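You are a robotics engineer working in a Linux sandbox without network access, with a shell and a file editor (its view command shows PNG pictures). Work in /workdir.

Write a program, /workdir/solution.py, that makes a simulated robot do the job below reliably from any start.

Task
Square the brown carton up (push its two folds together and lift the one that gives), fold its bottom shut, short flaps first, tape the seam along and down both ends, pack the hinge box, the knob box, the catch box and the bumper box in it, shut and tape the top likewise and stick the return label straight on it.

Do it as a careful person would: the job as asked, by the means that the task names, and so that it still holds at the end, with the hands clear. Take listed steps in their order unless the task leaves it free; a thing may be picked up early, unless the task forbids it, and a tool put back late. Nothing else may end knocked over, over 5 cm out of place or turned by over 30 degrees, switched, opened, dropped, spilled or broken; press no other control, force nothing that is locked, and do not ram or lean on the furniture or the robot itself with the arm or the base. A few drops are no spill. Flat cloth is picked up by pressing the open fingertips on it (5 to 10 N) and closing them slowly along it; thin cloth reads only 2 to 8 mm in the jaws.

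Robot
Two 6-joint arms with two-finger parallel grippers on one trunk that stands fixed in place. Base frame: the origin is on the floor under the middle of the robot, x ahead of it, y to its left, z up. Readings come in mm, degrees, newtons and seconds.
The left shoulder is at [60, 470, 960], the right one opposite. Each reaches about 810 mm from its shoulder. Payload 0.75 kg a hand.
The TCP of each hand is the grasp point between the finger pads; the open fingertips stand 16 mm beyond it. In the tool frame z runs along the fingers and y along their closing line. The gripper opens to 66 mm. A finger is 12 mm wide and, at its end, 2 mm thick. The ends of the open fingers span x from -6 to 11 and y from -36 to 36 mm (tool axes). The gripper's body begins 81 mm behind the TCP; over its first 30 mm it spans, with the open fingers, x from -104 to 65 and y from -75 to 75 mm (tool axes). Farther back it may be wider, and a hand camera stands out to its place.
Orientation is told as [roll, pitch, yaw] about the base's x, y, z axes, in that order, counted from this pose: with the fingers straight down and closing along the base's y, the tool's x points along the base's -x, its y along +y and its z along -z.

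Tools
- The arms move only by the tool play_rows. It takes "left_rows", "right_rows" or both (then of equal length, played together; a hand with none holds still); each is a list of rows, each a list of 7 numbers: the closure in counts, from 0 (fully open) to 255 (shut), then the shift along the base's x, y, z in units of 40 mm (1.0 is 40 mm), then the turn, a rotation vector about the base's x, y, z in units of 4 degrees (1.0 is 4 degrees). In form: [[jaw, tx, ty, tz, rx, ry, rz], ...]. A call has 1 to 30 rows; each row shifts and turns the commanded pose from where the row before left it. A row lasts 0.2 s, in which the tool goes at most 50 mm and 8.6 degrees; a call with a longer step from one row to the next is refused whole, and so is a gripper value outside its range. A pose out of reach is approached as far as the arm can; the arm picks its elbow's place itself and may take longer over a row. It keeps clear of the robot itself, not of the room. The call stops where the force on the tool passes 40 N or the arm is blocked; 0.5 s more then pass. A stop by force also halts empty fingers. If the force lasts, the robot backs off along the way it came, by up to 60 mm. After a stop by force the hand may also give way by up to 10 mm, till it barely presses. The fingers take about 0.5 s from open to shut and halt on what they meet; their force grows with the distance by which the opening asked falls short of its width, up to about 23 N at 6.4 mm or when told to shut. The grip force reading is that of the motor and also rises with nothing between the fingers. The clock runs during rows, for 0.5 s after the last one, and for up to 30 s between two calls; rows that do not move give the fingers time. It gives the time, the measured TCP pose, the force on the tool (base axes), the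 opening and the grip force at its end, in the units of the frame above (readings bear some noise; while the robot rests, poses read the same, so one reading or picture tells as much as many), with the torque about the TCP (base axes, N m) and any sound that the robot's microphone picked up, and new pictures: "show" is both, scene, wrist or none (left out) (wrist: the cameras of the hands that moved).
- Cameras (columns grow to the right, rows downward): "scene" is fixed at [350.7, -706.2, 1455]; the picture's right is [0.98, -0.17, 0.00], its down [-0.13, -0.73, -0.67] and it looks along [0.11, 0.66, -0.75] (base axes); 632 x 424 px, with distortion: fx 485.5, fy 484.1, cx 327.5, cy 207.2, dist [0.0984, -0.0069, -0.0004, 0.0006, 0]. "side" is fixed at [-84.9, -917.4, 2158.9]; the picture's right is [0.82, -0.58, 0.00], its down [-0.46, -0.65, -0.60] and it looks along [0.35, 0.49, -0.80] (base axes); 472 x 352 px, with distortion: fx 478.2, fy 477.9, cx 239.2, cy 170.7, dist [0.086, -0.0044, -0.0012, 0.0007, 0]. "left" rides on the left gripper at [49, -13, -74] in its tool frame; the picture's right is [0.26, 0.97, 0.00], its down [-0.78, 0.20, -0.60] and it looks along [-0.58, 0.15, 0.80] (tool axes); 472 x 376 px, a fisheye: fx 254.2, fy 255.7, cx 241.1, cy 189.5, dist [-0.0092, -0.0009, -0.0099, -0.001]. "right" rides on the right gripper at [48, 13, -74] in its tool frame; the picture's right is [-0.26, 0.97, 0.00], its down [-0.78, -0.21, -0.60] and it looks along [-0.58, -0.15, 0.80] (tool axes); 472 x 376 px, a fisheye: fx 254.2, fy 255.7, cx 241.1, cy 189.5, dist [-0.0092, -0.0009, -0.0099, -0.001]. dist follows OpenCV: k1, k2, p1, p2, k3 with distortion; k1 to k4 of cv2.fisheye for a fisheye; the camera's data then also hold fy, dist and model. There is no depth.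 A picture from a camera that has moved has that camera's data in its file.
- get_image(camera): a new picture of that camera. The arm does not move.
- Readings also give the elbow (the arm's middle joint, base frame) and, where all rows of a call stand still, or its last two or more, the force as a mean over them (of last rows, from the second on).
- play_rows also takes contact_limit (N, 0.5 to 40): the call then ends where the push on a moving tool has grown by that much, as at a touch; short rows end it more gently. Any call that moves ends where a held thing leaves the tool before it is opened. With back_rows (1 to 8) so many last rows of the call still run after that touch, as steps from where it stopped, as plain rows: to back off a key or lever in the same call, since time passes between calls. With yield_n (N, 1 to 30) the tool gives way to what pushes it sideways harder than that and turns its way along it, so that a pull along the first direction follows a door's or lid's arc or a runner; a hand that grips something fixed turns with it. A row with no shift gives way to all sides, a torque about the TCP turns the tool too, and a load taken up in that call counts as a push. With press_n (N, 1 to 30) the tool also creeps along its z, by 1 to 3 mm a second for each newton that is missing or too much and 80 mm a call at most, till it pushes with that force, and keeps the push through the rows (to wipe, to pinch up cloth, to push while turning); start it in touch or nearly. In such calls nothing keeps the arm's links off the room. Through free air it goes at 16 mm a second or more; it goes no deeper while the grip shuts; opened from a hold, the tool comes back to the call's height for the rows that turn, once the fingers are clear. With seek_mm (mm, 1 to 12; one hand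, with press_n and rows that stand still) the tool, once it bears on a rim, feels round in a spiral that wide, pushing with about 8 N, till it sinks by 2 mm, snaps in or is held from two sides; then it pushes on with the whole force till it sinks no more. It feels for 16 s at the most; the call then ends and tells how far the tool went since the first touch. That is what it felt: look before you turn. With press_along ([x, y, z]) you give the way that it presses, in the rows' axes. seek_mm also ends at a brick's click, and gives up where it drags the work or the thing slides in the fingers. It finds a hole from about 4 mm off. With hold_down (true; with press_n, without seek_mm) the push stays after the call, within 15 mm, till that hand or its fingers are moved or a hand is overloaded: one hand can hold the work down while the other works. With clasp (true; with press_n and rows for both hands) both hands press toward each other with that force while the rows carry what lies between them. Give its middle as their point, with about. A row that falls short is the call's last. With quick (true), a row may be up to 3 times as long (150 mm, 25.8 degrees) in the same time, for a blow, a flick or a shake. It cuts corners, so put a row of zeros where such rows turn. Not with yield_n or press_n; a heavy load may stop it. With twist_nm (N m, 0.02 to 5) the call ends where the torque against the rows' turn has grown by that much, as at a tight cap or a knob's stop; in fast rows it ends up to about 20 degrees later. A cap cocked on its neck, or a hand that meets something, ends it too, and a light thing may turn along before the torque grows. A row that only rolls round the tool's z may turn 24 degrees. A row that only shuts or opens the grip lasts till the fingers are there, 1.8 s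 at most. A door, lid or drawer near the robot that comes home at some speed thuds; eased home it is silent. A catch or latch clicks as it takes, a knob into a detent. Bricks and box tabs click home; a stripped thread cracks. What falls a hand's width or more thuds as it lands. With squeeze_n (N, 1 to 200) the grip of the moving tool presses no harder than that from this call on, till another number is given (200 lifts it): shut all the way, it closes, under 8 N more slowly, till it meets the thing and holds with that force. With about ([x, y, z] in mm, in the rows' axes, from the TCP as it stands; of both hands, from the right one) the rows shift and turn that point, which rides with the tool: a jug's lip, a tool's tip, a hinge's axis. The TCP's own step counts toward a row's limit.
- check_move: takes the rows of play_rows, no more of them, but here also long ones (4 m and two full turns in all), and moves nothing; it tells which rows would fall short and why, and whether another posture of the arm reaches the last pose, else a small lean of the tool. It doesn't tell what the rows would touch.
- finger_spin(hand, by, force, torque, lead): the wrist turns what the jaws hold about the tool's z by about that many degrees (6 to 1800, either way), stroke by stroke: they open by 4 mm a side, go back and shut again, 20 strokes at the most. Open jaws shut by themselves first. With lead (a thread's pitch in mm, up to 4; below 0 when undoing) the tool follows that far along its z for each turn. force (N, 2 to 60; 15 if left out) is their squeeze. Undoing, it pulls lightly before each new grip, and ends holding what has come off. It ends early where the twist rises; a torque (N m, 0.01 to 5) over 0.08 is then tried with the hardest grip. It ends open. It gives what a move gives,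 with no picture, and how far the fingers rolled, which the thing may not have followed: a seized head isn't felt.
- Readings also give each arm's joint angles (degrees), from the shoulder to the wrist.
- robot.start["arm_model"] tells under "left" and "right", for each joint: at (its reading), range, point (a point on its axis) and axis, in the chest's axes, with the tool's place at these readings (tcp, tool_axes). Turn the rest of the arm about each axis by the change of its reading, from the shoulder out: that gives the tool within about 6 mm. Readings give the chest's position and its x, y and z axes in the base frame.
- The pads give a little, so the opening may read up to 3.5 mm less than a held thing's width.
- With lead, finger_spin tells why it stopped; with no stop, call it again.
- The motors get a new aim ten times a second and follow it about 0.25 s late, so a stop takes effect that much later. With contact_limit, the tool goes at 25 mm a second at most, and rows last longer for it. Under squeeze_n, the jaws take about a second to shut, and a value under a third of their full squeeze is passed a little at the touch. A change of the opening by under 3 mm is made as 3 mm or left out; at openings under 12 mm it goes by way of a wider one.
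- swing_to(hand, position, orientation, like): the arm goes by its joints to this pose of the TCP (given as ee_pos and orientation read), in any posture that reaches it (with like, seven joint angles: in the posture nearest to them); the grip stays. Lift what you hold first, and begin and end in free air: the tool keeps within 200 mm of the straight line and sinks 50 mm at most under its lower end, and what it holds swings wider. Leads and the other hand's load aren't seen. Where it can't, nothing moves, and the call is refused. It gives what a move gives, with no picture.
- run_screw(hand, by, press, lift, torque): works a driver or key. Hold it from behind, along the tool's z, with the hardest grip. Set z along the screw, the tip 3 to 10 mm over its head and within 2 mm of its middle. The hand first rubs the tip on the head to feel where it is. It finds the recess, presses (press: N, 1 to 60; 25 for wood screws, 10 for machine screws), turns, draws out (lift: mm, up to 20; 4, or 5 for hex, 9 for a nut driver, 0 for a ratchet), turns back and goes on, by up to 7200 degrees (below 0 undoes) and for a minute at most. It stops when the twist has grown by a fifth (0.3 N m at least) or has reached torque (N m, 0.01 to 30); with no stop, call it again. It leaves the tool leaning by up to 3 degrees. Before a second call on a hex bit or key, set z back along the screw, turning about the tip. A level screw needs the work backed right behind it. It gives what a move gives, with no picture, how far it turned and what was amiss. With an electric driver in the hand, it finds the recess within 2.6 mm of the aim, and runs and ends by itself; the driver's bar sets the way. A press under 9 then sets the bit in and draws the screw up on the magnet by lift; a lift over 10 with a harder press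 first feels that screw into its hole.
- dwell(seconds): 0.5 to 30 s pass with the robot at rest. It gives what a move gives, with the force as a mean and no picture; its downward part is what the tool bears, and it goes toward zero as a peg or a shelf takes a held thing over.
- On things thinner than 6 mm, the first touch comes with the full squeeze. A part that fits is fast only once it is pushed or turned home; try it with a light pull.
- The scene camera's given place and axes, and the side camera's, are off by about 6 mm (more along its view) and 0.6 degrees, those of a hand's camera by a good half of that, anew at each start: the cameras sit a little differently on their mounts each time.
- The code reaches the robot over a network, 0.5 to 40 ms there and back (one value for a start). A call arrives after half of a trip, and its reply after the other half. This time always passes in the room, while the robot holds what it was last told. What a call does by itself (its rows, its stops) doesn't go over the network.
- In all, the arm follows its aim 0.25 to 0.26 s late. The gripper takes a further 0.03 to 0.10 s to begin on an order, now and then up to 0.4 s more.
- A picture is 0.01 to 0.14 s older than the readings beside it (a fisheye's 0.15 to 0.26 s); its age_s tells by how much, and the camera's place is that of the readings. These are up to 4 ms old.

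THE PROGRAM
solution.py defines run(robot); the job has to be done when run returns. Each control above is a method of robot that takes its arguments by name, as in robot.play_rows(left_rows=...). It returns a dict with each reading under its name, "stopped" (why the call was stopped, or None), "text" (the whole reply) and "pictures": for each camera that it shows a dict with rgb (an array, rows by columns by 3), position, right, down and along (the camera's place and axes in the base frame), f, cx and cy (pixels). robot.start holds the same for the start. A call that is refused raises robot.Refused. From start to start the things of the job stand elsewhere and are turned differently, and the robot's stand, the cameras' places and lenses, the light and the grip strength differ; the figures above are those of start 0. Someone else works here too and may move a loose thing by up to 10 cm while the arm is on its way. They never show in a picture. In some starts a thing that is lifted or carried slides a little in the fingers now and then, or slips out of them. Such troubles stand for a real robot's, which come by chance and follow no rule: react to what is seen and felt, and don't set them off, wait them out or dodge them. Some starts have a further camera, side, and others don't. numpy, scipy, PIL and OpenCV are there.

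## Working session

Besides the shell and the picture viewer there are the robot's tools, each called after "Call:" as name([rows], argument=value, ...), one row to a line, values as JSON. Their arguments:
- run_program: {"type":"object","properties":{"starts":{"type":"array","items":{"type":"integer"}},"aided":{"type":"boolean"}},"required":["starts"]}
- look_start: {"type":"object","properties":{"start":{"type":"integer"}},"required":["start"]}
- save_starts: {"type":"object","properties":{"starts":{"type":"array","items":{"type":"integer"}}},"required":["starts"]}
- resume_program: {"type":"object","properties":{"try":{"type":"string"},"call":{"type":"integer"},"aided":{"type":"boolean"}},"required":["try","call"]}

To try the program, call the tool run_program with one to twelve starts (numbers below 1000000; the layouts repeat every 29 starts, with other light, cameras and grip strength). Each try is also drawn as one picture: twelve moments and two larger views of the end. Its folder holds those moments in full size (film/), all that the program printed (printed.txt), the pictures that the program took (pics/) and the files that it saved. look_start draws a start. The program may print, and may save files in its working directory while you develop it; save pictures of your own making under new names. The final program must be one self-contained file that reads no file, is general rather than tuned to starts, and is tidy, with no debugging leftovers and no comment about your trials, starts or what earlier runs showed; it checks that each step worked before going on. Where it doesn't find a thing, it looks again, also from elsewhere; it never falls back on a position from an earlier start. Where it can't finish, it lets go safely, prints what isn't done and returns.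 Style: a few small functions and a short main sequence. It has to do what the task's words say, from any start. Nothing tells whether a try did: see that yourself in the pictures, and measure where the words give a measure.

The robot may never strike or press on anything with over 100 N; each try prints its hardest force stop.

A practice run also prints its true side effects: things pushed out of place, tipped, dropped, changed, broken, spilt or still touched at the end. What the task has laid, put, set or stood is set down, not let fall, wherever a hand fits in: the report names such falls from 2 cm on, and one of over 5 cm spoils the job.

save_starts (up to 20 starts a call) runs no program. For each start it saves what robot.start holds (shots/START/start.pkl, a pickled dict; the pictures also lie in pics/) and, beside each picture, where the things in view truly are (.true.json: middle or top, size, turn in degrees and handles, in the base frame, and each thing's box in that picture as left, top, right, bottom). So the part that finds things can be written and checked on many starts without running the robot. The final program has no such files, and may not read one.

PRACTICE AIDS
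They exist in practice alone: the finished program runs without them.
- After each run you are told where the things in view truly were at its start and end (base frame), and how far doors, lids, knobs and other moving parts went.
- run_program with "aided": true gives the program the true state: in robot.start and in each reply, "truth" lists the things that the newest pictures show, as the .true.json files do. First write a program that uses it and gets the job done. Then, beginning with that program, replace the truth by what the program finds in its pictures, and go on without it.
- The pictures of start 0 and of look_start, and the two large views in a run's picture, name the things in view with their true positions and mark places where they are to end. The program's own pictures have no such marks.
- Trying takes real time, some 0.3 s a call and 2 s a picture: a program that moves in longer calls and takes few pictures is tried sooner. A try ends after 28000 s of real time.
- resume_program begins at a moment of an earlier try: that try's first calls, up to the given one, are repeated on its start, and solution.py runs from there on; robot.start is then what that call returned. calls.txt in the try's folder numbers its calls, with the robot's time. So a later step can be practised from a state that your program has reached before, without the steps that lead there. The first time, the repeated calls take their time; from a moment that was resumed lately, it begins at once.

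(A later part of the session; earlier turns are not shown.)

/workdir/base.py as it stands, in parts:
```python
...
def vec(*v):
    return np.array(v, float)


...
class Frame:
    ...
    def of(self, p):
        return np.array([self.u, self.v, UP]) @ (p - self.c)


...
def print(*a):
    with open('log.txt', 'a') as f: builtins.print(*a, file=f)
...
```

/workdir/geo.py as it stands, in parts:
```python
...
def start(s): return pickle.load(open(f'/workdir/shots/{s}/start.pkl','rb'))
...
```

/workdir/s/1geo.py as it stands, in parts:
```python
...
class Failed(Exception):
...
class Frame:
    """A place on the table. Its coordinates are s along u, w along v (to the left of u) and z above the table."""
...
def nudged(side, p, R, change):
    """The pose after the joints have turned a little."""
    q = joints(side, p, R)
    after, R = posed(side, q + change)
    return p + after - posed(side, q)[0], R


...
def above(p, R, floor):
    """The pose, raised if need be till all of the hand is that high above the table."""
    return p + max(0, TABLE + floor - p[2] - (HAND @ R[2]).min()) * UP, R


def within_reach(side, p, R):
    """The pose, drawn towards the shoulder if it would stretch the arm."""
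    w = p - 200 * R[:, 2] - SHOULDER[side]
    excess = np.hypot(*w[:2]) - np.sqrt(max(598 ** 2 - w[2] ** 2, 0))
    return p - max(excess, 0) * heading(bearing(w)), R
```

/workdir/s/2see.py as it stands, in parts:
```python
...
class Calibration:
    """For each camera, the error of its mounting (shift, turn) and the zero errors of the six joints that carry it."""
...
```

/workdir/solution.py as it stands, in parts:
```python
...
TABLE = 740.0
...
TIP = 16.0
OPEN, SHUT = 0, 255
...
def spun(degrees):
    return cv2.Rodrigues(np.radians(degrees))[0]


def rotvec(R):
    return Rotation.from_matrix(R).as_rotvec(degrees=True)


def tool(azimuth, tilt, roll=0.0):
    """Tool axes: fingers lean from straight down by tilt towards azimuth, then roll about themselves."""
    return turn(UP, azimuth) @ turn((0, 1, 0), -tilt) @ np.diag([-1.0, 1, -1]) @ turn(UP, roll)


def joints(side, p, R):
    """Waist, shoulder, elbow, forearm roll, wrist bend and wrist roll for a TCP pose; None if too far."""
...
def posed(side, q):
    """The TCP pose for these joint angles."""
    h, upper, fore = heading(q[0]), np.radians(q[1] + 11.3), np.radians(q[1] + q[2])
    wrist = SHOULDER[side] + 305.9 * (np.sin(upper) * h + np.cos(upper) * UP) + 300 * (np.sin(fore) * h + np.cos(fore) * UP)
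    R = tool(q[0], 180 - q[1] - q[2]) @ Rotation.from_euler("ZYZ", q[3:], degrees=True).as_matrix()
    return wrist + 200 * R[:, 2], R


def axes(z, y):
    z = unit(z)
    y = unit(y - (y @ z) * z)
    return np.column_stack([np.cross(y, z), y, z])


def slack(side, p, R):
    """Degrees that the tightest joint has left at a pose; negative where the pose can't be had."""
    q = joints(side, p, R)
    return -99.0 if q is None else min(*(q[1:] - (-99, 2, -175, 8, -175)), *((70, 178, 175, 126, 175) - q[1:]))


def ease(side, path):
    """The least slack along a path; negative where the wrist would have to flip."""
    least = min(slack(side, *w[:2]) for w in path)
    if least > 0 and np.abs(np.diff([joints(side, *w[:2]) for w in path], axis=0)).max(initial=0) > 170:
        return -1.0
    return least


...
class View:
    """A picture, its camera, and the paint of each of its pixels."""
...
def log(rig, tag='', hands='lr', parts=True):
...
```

View /workdir/v/a.png

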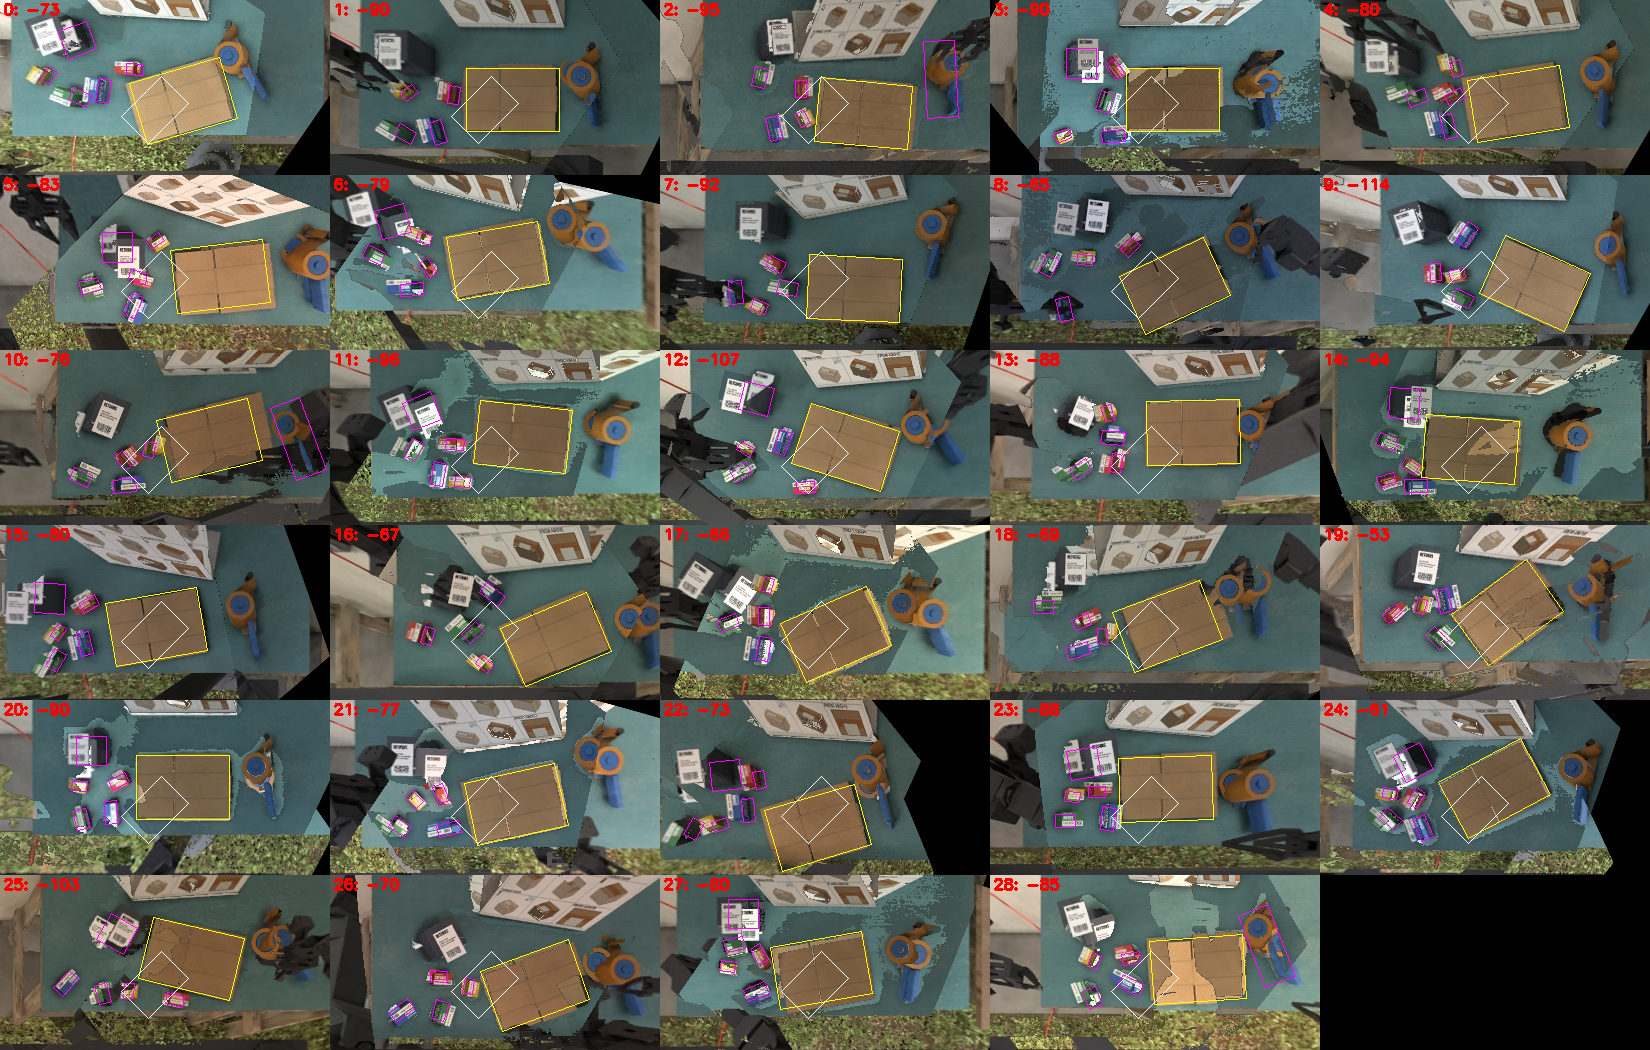

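```bash
cd /workdir; python3 - <<'E'
from vis import *
for s in range(29):
    T=shot_truth(s)
    if 'return label' in T and 'label feeder' in T:
        l,f=T['return label'],T['label feeder']; print(s,f['centre'][:2],f['yaw'],Frame(*f['centre'][:2],f['yaw']).of(vec(*l['centre'])),l['yaw']-f['yaw'],end=' | ')
print()
ims=[]
for s in range(29):
    T=shot_truth(s)
    if 'blue tape gun' in T:
        g=T['blue tape gun']; print(s,g['centre'],g['yaw'],g['tilt'],g['handles'],g['size'])
import glob
print(glob.glob('runs/067_start14/*'))
E
ls runs | tail -30 | tr '\n' ' '
```

```text
0 [689.0, 210.0] -70.0 [  0.2 -25.6  75. ] 0.0 | 3 [596.0, 155.0] -90.0 [ -0. -26.  75.] 0.0 | 5 [561.0, 50.0] -90.0 [ -0. -26.  75.] 0.0 | 6 [663.0, 268.0] -75.0 [  0.  -26.9  75. ] 0.0 | 11 [605.0, 151.0] -68.0 [  0.3 -26.   75. ] 0.0 | 12 [654.0, 134.0] -104.0 [  0.2 -25.7  75. ] 0.0 | 14 [636.0, 181.0] -94.0 [  0.8 -26.   75. ] 0.0 | 15 [556.0, 320.0] -93.0 [ -0.6 -26.1  75. ] 0.0 | 20 [646.0, 155.0] -90.0 [ -0. -26.  75.] 0.0 | 22 [549.0, 257.0] -84.0 [ -0.7 -26.1  75. ] 0.0 | 23 [596.0, 144.0] -81.0 [ -0.1 -26.3  75. ] 0.0 | 24 [599.0, 147.0] -63.0 [ -0.6 -25.5  75. ] 0.0 | 25 [614.0, 51.0] -119.0 [ -0.7 -25.5  75. ] 0.0 | 27 [694.0, 186.0] -90.0 [ -0. -26.  75.] 0.0 | 
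2 [533.0, -604.0, 769.0] 3.0 0 [[441.0, -626.0, 769.0]] [307.0, 125.0, 58.0]
10 [495.0, -673.0, 769.0] 20.0 0 [[413.0, -722.0, 769.0]] [307.0, 125.0, 58.0]
28 [565.0, -587.0, 769.0] 21.0 0 [[484.0, -636.0, 769.0]] [307.0, 125.0, 58.0]
['runs/067_start14/cal_17_left.json', 'runs/067_start14/cal_7_left.png', 'runs/067_start14/cal_34_right.json', 'runs/067_start14/film', 'runs/067_start14/cal_14_left.json', 'runs/067_start14/cal_37_right.png', 'runs/067_start14/cal_36_right.png', 'runs/067_start14/cal_3_left.png', 'runs/067_start14/calls.txt', 'runs/067_start14/cal_39_right.json', 'runs/067_start14/cal_36_right.json', 'runs/067_start14/solution.py', 'runs/067_start14/cal_8_left.png', 'runs/067_start14/cal_16_left.png', 'runs/067_start14/cal_5_left.json', 'runs/067_start14/cal_39_right.png', 'runs/067_start14/cal_4_left.json', 'runs/067_start14/cal_18_left.json', 'runs/067_start14/cal_3_left.json', 'runs/067_start14/cal_30_right.png', 'runs/067_start14/cal_1_left.png', 'runs/067_start14/cal_12_left.png', 'runs/067_start14/cal_29_right.png', 'runs/067_start14/cal_11_left.png', 'runs/067_start14/cal_1_left.json', 'runs/067_start14/cal_28_right.json', 'runs/067_start14/truth.jsonl', 'runs/067_start14/states.jsonl', 'runs/067_start14/cal_33_right.json', 'runs/067_start14/cal_22_right.png', 'runs/067_start14/cal_20_right.png', 'runs/067_start14/cal_35_right.json', 'runs/067_start14/cal_37_right.json', 'runs/067_start14/cal_10_left.png', 'runs/067_start14/cal_16_left.json', 'runs/067_start14/cal_2_left.json', 'runs/067_start14/cal_25_right.json', 'runs/067_start14/cal_15_left.png', 'runs/067_start14/cal_5_left.png', 'runs/067_start14/cal_2_left.png', 'runs/067_start14/cal_0_left.png', 'runs/067_start14/cal_9_left.png', 'runs/067_start14/cal_13_left.png', 'runs/067_start14/cal_24_right.json',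 'runs/067_start14/cal_28_right.png', 'runs/067_start14/cal_30_right.json', 'runs/067_start14/cal_22_right.json', 'runs/067_start14/cal_20_right.json', 'runs/067_start14/cal_34_right.png', 'runs/067_start14/cal_26_right.png', 'runs/067_start14/cal_29_right.json', 'runs/067_start14/cal_0_left.json', 'runs/067_start14/cal_31_right.json', 'runs/067_start14/cal_26_right.json', 'runs/067_start14/cal_38_right.png', 'runs/067_start14/cal_11_left.json', 'runs/067_start14/printed.txt', 'runs/067_start14/cal_4_left.png', 'runs/067_start14/cal_19_left.json', 'runs/067_start14/cal_35_right.png', 'runs/067_start14/cal_9_left.json', 'runs/067_start14/cal_23_right.png', 'runs/067_start14/cal_13_left.json', 'runs/067_start14/cal_21_right.png', 'runs/067_start14/cal_21_right.json', 'runs/067_start14/cal_6_left.json', 'runs/067_start14/cal_7_left.json', 'runs/067_start14/cal_10_left.json', 'runs/067_start14/pics', 'runs/067_start14/cal_17_left.png', 'runs/067_start14/cal_19_left.png', 'runs/067_start14/cal_33_right.png', 'runs/067_start14/cal_8_left.json', 'runs/067_start14/cal_18_left.png', 'runs/067_start14/cal_23_right.json', 'runs/067_start14/cal_25_right.png', 'runs/067_start14/cal_12_left.json', 'runs/067_start14/cal_24_right.png', 'runs/067_start14/cal_32_right.json', 'runs/067_start14/cal_6_left.png', 'runs/067_start14/cal_14_left.png', 'runs/067_start14/cal_27_right.json', 'runs/067_start14/cal_31_right.png', 'runs/067_start14/film.png', 'runs/067_start14/cal.json', 'runs/067_start14/cal_32_right.png', 'runs/067_start14/cal_27_right.png', 'runs/067_start14/cal_15_left.json', 'runs/067_start14/cal_38_right.json']
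042_start6 043_start6 044_start6 045_start6 046_start6 047_start6 048_start6 049_start6 050_start6 051_start6 052_start6 053_start6 054_start6 055_start6 056_start6 057_start6 058_start6 059_start6 060_start6 061_start6 062_start6 063_start6 064_start6 065_start6 066_start14 066_start15 066_start27 067_start14 067_start15 067_start27 
```

```bash
mkdir -p /workdir/d /workdir/e; cd /workdir; cat > s/3rig.py <<'E'


# ---------------------------------------------------------------- moving and looking

class Hand:
    """One arm: its pose as read, the reading aimed at, and the command that should bring that reading about."""

    def __init__(self, name, calibration):
        self.name, self.calibration, self.jaw = name, calibration, OPEN

    def corrected(self, p, R, sign=1):
        return nudged(self.name, p, R, sign * self.calibration.of(self.name)[6:])

    @property
    def pose(self):
        return self.corrected(*self.reading)

    @property
    def aim(self):
        return self.corrected(*self.target)

    def tip(self, aside=0.0):
        p, R = self.pose
        return p + TIP * R[:, 2] + np.sign(R[2, 1]) * aside * R[:, 1]

    def read(self, reply, anew):
        R = Rotation.from_euler("xyz", reply[self.name + "_orientation"], degrees=True).as_matrix() @ tool(0, 0)
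        self.reading, self.width = (vec(*reply[self.name + "_ee_pos"]), R), reply[self.name + "_gripper_width"]
        self.force = vec(*reply[self.name + "_contact_force"])
        if anew:
            self.target, self.drift = self.reading, np.zeros(3)
            self.command = self.lead(*self.aim, self.jaw)

    def trim(self):
        """In free air, what the hand is off its aim goes into the next command."""
        self.command = (self.command[0] + self.reading[0] - self.target[0], *self.command[1:])

    def lead(self, p, R, jaw):
        """Makes the pose the hand's aim, and gives the command that allows for the joints' errors, sag and friction."""
        before, self.target, self.jaw = joints(self.name, *self.target), self.corrected(p, R, -1), jaw
        q = joints(self.name, *self.target)
        self.drift = np.clip(self.drift + (q - before)[:3] / 0.15, -1, 1)
        load = 6.6 * sin(q[1] + 11.3) + 4.0 * sin(q[1] + q[2])
        extra = vec(0.1, 0.28 + 0.06 * load, 0.42) * self.drift - vec(0, 0.25 + 0.11 * load, 0.45)
        return (*nudged(self.name, *self.target, np.r_[extra, 0, 0, 0]), jaw)


def split(poses, goals, length, angle):
    """Steps from the poses to the goals, as many for every hand, within a length, an angle and what shoulder and elbow do with ease."""
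    n = 1
    for h in goals:
        (p, R), (p1, R1) = poses[h][:2], goals[h][:2]
        a, b = joints(h.name, p, R), joints(h.name, p1, R1)
        n = int(np.ceil(max(n, np.linalg.norm(p1 - p) / length, np.linalg.norm(rotvec(R1 @ R.T)) / angle,
                            abs(b[1] - a[1]) / np.interp(b[1], (25, 55), (7, 4)), abs(b[2] - a[2]) / 9)))
    between = lambda a, b, k: (a[0] + k * (b[0] - a[0]), spun(k * rotvec(b[1] @ a[1].T)) @ a[1], b[2])
    return [{h: between(poses[h], goals[h], k / n) for h in goals} for k in range(1, n + 1)]


def flight(hand, goal, floor):
    """Way points that rise, cross joint by joint with all of the hand above the floor height, and come down on the goal."""
    lifted = lambda pose: within_reach(hand.name, *above(*pose[:2], floor))
    a, b = (joints(hand.name, *lifted(pose)) for pose in (hand.aim, goal))
    way = [lifted(posed(hand.name, a + (b - a) * k)) for k in np.linspace(0, 1, 7)]
    return way[:1] + [(*pose, *goal[2:]) for pose in way[1:]] + [goal]


class Rig:
    """The two arms and the cameras."""

    def __init__(self, robot):
        self.robot, self.calibration = robot, Calibration()
        self.left, self.right = self.hands = Hand("left", self.calibration), Hand("right", self.calibration)
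        self.note(robot.start, True)
        self.first = [self.view(*item) for item in robot.start["pictures"].items()]
        self.fixed = [view.camera for view in self.first if not view.read]

    def note(self, reply, anew=False):
        for hand in self.hands:
            hand.read(reply, anew)

    def view(self, camera, data):
        return View(camera, data, self.calibration, {hand.name: hand.reading for hand in self.hands}.get(camera))

    def look(self, *cameras):
        return [self.view(name, self.robot.get_image(camera=name)["pictures"][name]) for name in cameras]

    def move(self, paths, speed=150.0, spin=35.0, rest=0, **options):
        """The hands go through their way points (TCP, axes[, jaw]) together."""
        paths = {h: [path] if isinstance(path, tuple) else path for h, path in paths.items()}
        steps = [{h: h.command for h in paths}]
        for i in range(max(map(len, paths.values()))):
            goals = {h: (*path[min(i, len(path) - 1)], h.jaw)[:3] for h, path in paths.items()}
            for step in split({h: h.aim for h in paths}, goals, 0.2 * speed, 0.2 * spin):
                steps += split(steps[-1], {h: h.lead(*step[h]) for h in paths}, 49.0, 8.4)
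        steps += steps[-1:] * rest
        for first in range(0, len(steps) - 1, 30):
            part, rows = steps[first:first + 31], {}
            for h in paths:
                poses, h.command = [step[h] for step in part], part[-1][h]
                rows[h.name + "_rows"] = [[int(b[2]), *((b[0] - a[0]) / 40).tolist(), *(rotvec(b[1] @ a[1].T) / 4).tolist()]
                                          for a, b in zip(poses, poses[1:])]
            reply = self.robot.play_rows(**rows, **options)
            stop = reply["stopped"] or ("out of reach" if "out of reach" in reply["text"] else None)
            self.note(reply, bool(stop))
            if stop:
                raise Failed(f"a move was stopped: {stop}")

    def fly(self, goals, floor=195):
        """The hands cross to poses in free air and come to rest there."""
        self.move({h: flight(h, goal, floor) for h, goal in goals.items()}, speed=220, spin=42, rest=2)
        for hand in goals:
            hand.trim()

    def shift(self, hand, by, **options):
        p, R = hand.aim
        self.move({hand: (p + by, R)}, **options)

    def grip(self, hand, jaw, rest=2, **options):
        self.move({hand: (*hand.aim, jaw)}, rest=rest, **options)

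    def wait(self, seconds):
        self.note(self.robot.dwell(seconds=seconds))


def gaze(target, distance, azimuth, tilt, roll=0.0):
    """The hand's pose that has a target well in view of its camera, beside the fingers."""
    R = tool(azimuth, tilt, roll)
    return target - R @ vec(48 - distance * sin(15), 0, distance * cos(15) - 74), R
E
cat > d/dev.py <<'E'


# ================================================================ dev only
import builtins, json, pickle, io, base64, zlib, time, sys
np.set_printoptions(precision=0, suppress=True, linewidth=200)
def say(*a):
    with open('log.txt', 'a') as f: builtins.print(*a, file=f)
print = lambda *a: (say(*a), builtins.print(*a))
def fm(v, d=0): return ','.join(f'{x:.{d}f}' for x in v)
CALLS, NOW, KNOWN, LAST, RESUME = [0], {}, {}, {}, None
def take_truth(r):
    if 'truth' in r:
        NOW.clear(); NOW.update({t['name'].replace('brown carton ', ''): t for t in r['truth']}); KNOWN.update(NOW)
class Spy:
    def __init__(s, robot): s._r = robot; s.start = robot.start; s.Refused = robot.Refused; take_truth(robot.start)
    def __getattr__(s, n):
        f = getattr(s._r, n)
        def g(**k):
            r = f(**k); CALLS[0] += 1; take_truth(r); LAST.update(r)
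            fr = sys._getframe(1); where = []
            while fr and len(where) < 3:
                c = fr.f_code
                if c.co_filename == g.__code__.co_filename and c.co_name not in ('move', 'look', '<listcomp>', 'w', 'fly', 'shift', 'grip', 'wait', '<lambda>'): where.append(f'{c.co_name}:{fr.f_lineno - c.co_firstlineno}')
                fr = fr.f_back
            if r.get('stopped'): say(f'  #{CALLS[0]} STOP', where[:2], str(r['stopped'])[:130])
            extra = {key: str(r[key])[:200] for key in r if not key.startswith(('left_', 'right_', 'chest', 'left joints', 'right joints', 'stop')) and key not in ('taken', 'text', 'time_s', 'truth', 'pictures')}
            if extra: say(f'  #{CALLS[0]}', where[0], extra)
            if 'out of reach' in r.get('text', '') and n == 'play_rows': say('  REACH', where[:2], r['left_joint angles'], r['right_joint angles'])
            rig = LAST.get('rig')
            with open('truth.jsonl', 'a') as fh:
                fh.write(json.dumps({'call': CALLS[0], 'fn': n, 'where': where, 'cam': k.get('camera'), 'hands': [a[0] for a in k if a.endswith('_rows')], 'stopped': r.get('stopped'), 'heard': r.get('heard'), 'truth': r.get('truth'),
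                    **({'cal': rig.calibration.errors[:2, 6:].tolist(), 'target': [h.target[0].tolist() for h in rig.hands]} if rig else {}),
                    **{a: r[a] for a in r if a.endswith(('ee_pos', 'orientation', 'angles', 'force', 'width', 'torque', 'time_s'))}}) + '\n')
            return r
        return g
class Pk(pickle.Pickler):
    def persistent_id(s, o):
        if isinstance(o, Spy): return 'robot'
        if isinstance(o, type) and globals().get(o.__name__) is o and o.__module__ == Frame.__module__: return o.__name__
def dumps(o):
    b = io.BytesIO(); Pk(b, 4).dump(o); return zlib.compress(b.getvalue(), 1)
def loads(b, robot=None):
    u = type('U', (pickle.Unpickler,), {'persistent_load': lambda s, n: robot if n == 'robot' else globals()[n]})
    return u(io.BytesIO(zlib.decompress(b))).load()
View.__getstate__ = lambda s: {k: v for k, v in s.__dict__.items() if k != 'rgb'}
View.__setstate__ = lambda s, d: (s.__dict__.update(d), setattr(s, 'rgb', np.float32(d['data']['rgb'])))[0]
def mark(rig, tag):
    first, rig.first = rig.first, []
    open(f'ck_{CALLS[0]}.bin', 'wb').write(dumps((rig, CALLS[0], KNOWN))); rig.first = first
    say(f'[{tag}] #{CALLS[0]} t={LAST.get("time_s", 0):.0f}', state())
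def state(T=None):
    T = NOW if T is None else T; s = ''
    for n in sorted(T):
        t = T[n]
        if 'now' in t and abs(t['now']) > 1.5 and n != 'back wall' and not (n == 'right wall' and 'left wall' in T): s += ' ' + ''.join(w[0] for w in n.replace('back', 'K').split()) + f"={t['now']:.0f}"
    for n in ('brown carton', 'inside'):
        if n in T: t = T[n]; s += f" {n[-6:]}:{fm(t.get('centre', t.get('top')))} y{t['yaw']:.0f}" + (f" t{t['tilt']}" if t.get('tilt') else '')
    return s
def begin(robot):
    spy = Spy(robot)
    if RESUME:
        rig, CALLS[0], known = loads(base64.b64decode(RESUME), spy); KNOWN.update({**known, **NOW})
    else: rig = globals().get('Job', Rig)(spy)
    LAST['rig'] = rig
    return rig
def watch(*names):
    for name in names:
        def wrapper(f, name=name):
            def w(rig, *a, **k):
                try: return f(rig, *a, **k)
                except Failed as e: say('  FAILED', name, e); raise
                finally: mark(rig, name + ''.join(' ' + x for x in a if isinstance(x, str)))
            return w
        if name in globals(): globals()[name] = wrapper(globals()[name])
E
cat > mk.sh <<'E'
#!/bin/bash
# mk.sh e/X.py [try call]   (try: 068 or 068_start6)
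cd /workdir; cat s/[0-9]*.py d/dev.py d/hooks.py "$1" > solution.py
if [ -n "$2" ]; then echo "RESUME = '$(base64 -w0 $(ls runs/$2*/ck_$3.bin | head -1))'" >> solution.py; fi
python3 -m py_compile solution.py
E
cp last.sh last_old.sh
cat > last.sh <<'E'
#!/bin/bash
# last.sh [n]: show the n last runs
cd /workdir; i=0; for D in $(ls -d runs/* | tail -${1:-1}); do i=$((i+1)); echo "== $D $(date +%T)"; [ -f $D/log.txt ] && cut -c1-${W:-190} $D/log.txt; grep -A12 Traceback $D/printed.txt | tail -8 | cut -c1-200; ln -sfn /workdir/$D/pics /workdir/P;  ln -sfn /workdir/$D/pics /workdir/P$i; done
E
touch d/hooks.py
cat > e/a1.py <<'E'
SURVEY = [((600, 170, 330, -25, 12, 0), (450, 0, 380, 55, 32, -20)), ((420, 220, 350, -45, -3, 30), (440, -170, 360, 40, 18, 35)),
          ((430, -20, 360, -55, 18, -35), (450, -330, 360, 30, 3, -35)), ((440, -160, 380, -55, 32, 20), (520, -520, 400, -5, 0, 0))]
def run(robot):
    rig = begin(robot); views = list(rig.first)
    for pair in SURVEY:
        rig.fly({h: (*above(*gaze(vec(x, y, TABLE), *rest), 150), OPEN) for h, (x, y, *rest) in zip(rig.hands, pair)}, 150)
        views += rig.look('left', 'right')
        say([(fm(h.pose[0] - h.aim[0]), fm(rotvec(h.pose[1] @ h.aim[1].T), 1)) for h in rig.hands])
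    views += rig.look(*rig.fixed)
    open('views.bin', 'wb').write(dumps((views, KNOWN))); mark(rig, 'end')
E
python3 - <<'E'
from vis import *
exec(open('e/a1.py').read().split('def run')[0])
for pair in SURVEY:
    for h,(x,y,*r) in zip(('left','right'),pair):
        w=above(*gaze(vec(x,y,TABLE),*r),150); print(h,w[0],joints(h,*w),round(slack(h,*w)),(w[0]+HAND@w[1].T).min(0),(w[0]+HAND@w[1].T).max(0))
E
./mk.sh e/a1.py
```

```text
left [520.7 207.  971.6] [-30.1  27.3  68.8   1.1  72.   -5.4] 41 [434.8 136.5 953.7] [ 606.7  292.8 1187.8]
right [ 352.  -170.   963.4] [ 42.7  -3.  118.6  11.8  33.6 -40.4] 22 [ 247.5 -297.6  938.1] [ 403.3 -110.1 1166.1]
left [ 418.8  251.3 1005.6] [-31.7  14.2  81.6   0.7  87.1  43.3] 35 [343.5 140.9 988.4] [ 500.6  318.1 1222.5]
right [ 331.6 -227.1  988.9] [ 42.2  -8.4 115.2  -0.8  55.3  37.5] 43 [ 244.2 -321.7  964.7] [ 415.3 -167.3 1206.7]
left [340.1  63.3 988.9] [-55.5  15.3  85.1   0.2  61.6 -35.6] 50 [254.9   6.7 964.7] [ 428.7  164.1 1206.7]
right [ 418.5 -378.1 1011.4] [ 13.9   0.8  98.4   0.8  77.9 -51.2] 44 [ 336.8 -450.4  993.9] [ 492.3 -277.1 1228.4]
left [342.   10.  963.4] [-59.3  17.9  90.4   3.6  39.8  13.6] 28 [237.5 -49.9 938.1] [ 393.3  137.6 1166.1]
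right [ 464.7 -515.2 1052.4] [-6.4  9.2 79.7  0.  91.1 -1.4] 31 [ 397.7 -591.8 1036.4] [ 570.1 -438.5 1267.4]
```

```bash
cd /workdir; python3 - <<'E'
import re
s=open('e/a1.py').read()
s='''SURVEY = [((600, 170, 340, -25, 12, 0), (450, 0, 380, 65, 32, -20)), ((430, 200, 360, -5, 15, -30), (440, -170, 360, 40, 8, 35)),
          ((430, -20, 370, -85, 22, -35), (470, -330, 380, -20, 20, -35)), ((440, -160, 380, -45, 32, 20), (520, -520, 400, -5, 0, 0))]
def run'''+s.split('def run')[1]
open('e/a1.py','w').write(s)
from vis import *
exec(open('e/a1.py').read().split('def run')[0])
for pair in SURVEY:
    for h,(x,y,*r) in zip(('left','right'),pair):
        w=above(*gaze(vec(x,y,TABLE),*r),150); print(h,w[0],joints(h,*w),round(slack(h,*w)),(w[0]+HAND@w[1].T).min(0),(w[0]+HAND@w[1].T).max(0))
E
./mk.sh e/a1.py
```

```text
left [516.6 208.9 980.5] [-30.2  26.1  69.    1.1  72.9  -5.4] 42 [430.7 138.4 962.6] [ 602.6  294.7 1196.7]
right [ 383.  -184.4  963.4] [ 34.3   0.9 114.   25.1  39.7 -66.6] 28 [ 287.  -316.6  938.1] [ 439.9 -129.8 1166.1]
left [319.8 187.  994.3] [-53.2  -0.6 104.7  12.2  66.3 -82.2] 54 [225.6 111.4 971.8] [ 398.9  266.4 1212.8]
right [ 366.1 -198.2 1005.9] [41.7  5.  94.6 -0.3 72.5 36.8] 50 [ 289.5 -283.4  986. ] [ 462.4 -128.7 1224.8]
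left [390.3 119.5 988.1] [-40.4  14.2  87.8 -17.2  63.   15.4] 51 [315.3  63.2 962.4] [ 470.2  240.6 1203.6]
right [ 329.5 -309.6 1001.3] [ 41.8 -14.  118.8 -19.2  66.7  33.2] 55 [ 226.8 -378.5  976.3] [ 404.2 -220.3 1218. ]
left [314.   -9.6 963.4] [-66.1  19.4  88.   16.1  43.5 -10. ] 31 [194.  -73.1 938.1] [ 358.6  109.5 1166.1]
right [ 464.7 -515.2 1052.4] [-6.4  9.2 79.7  0.  91.1 -1.4] 31 [ 397.7 -591.8 1036.4] [ 570.1 -438.5 1267.4]
```

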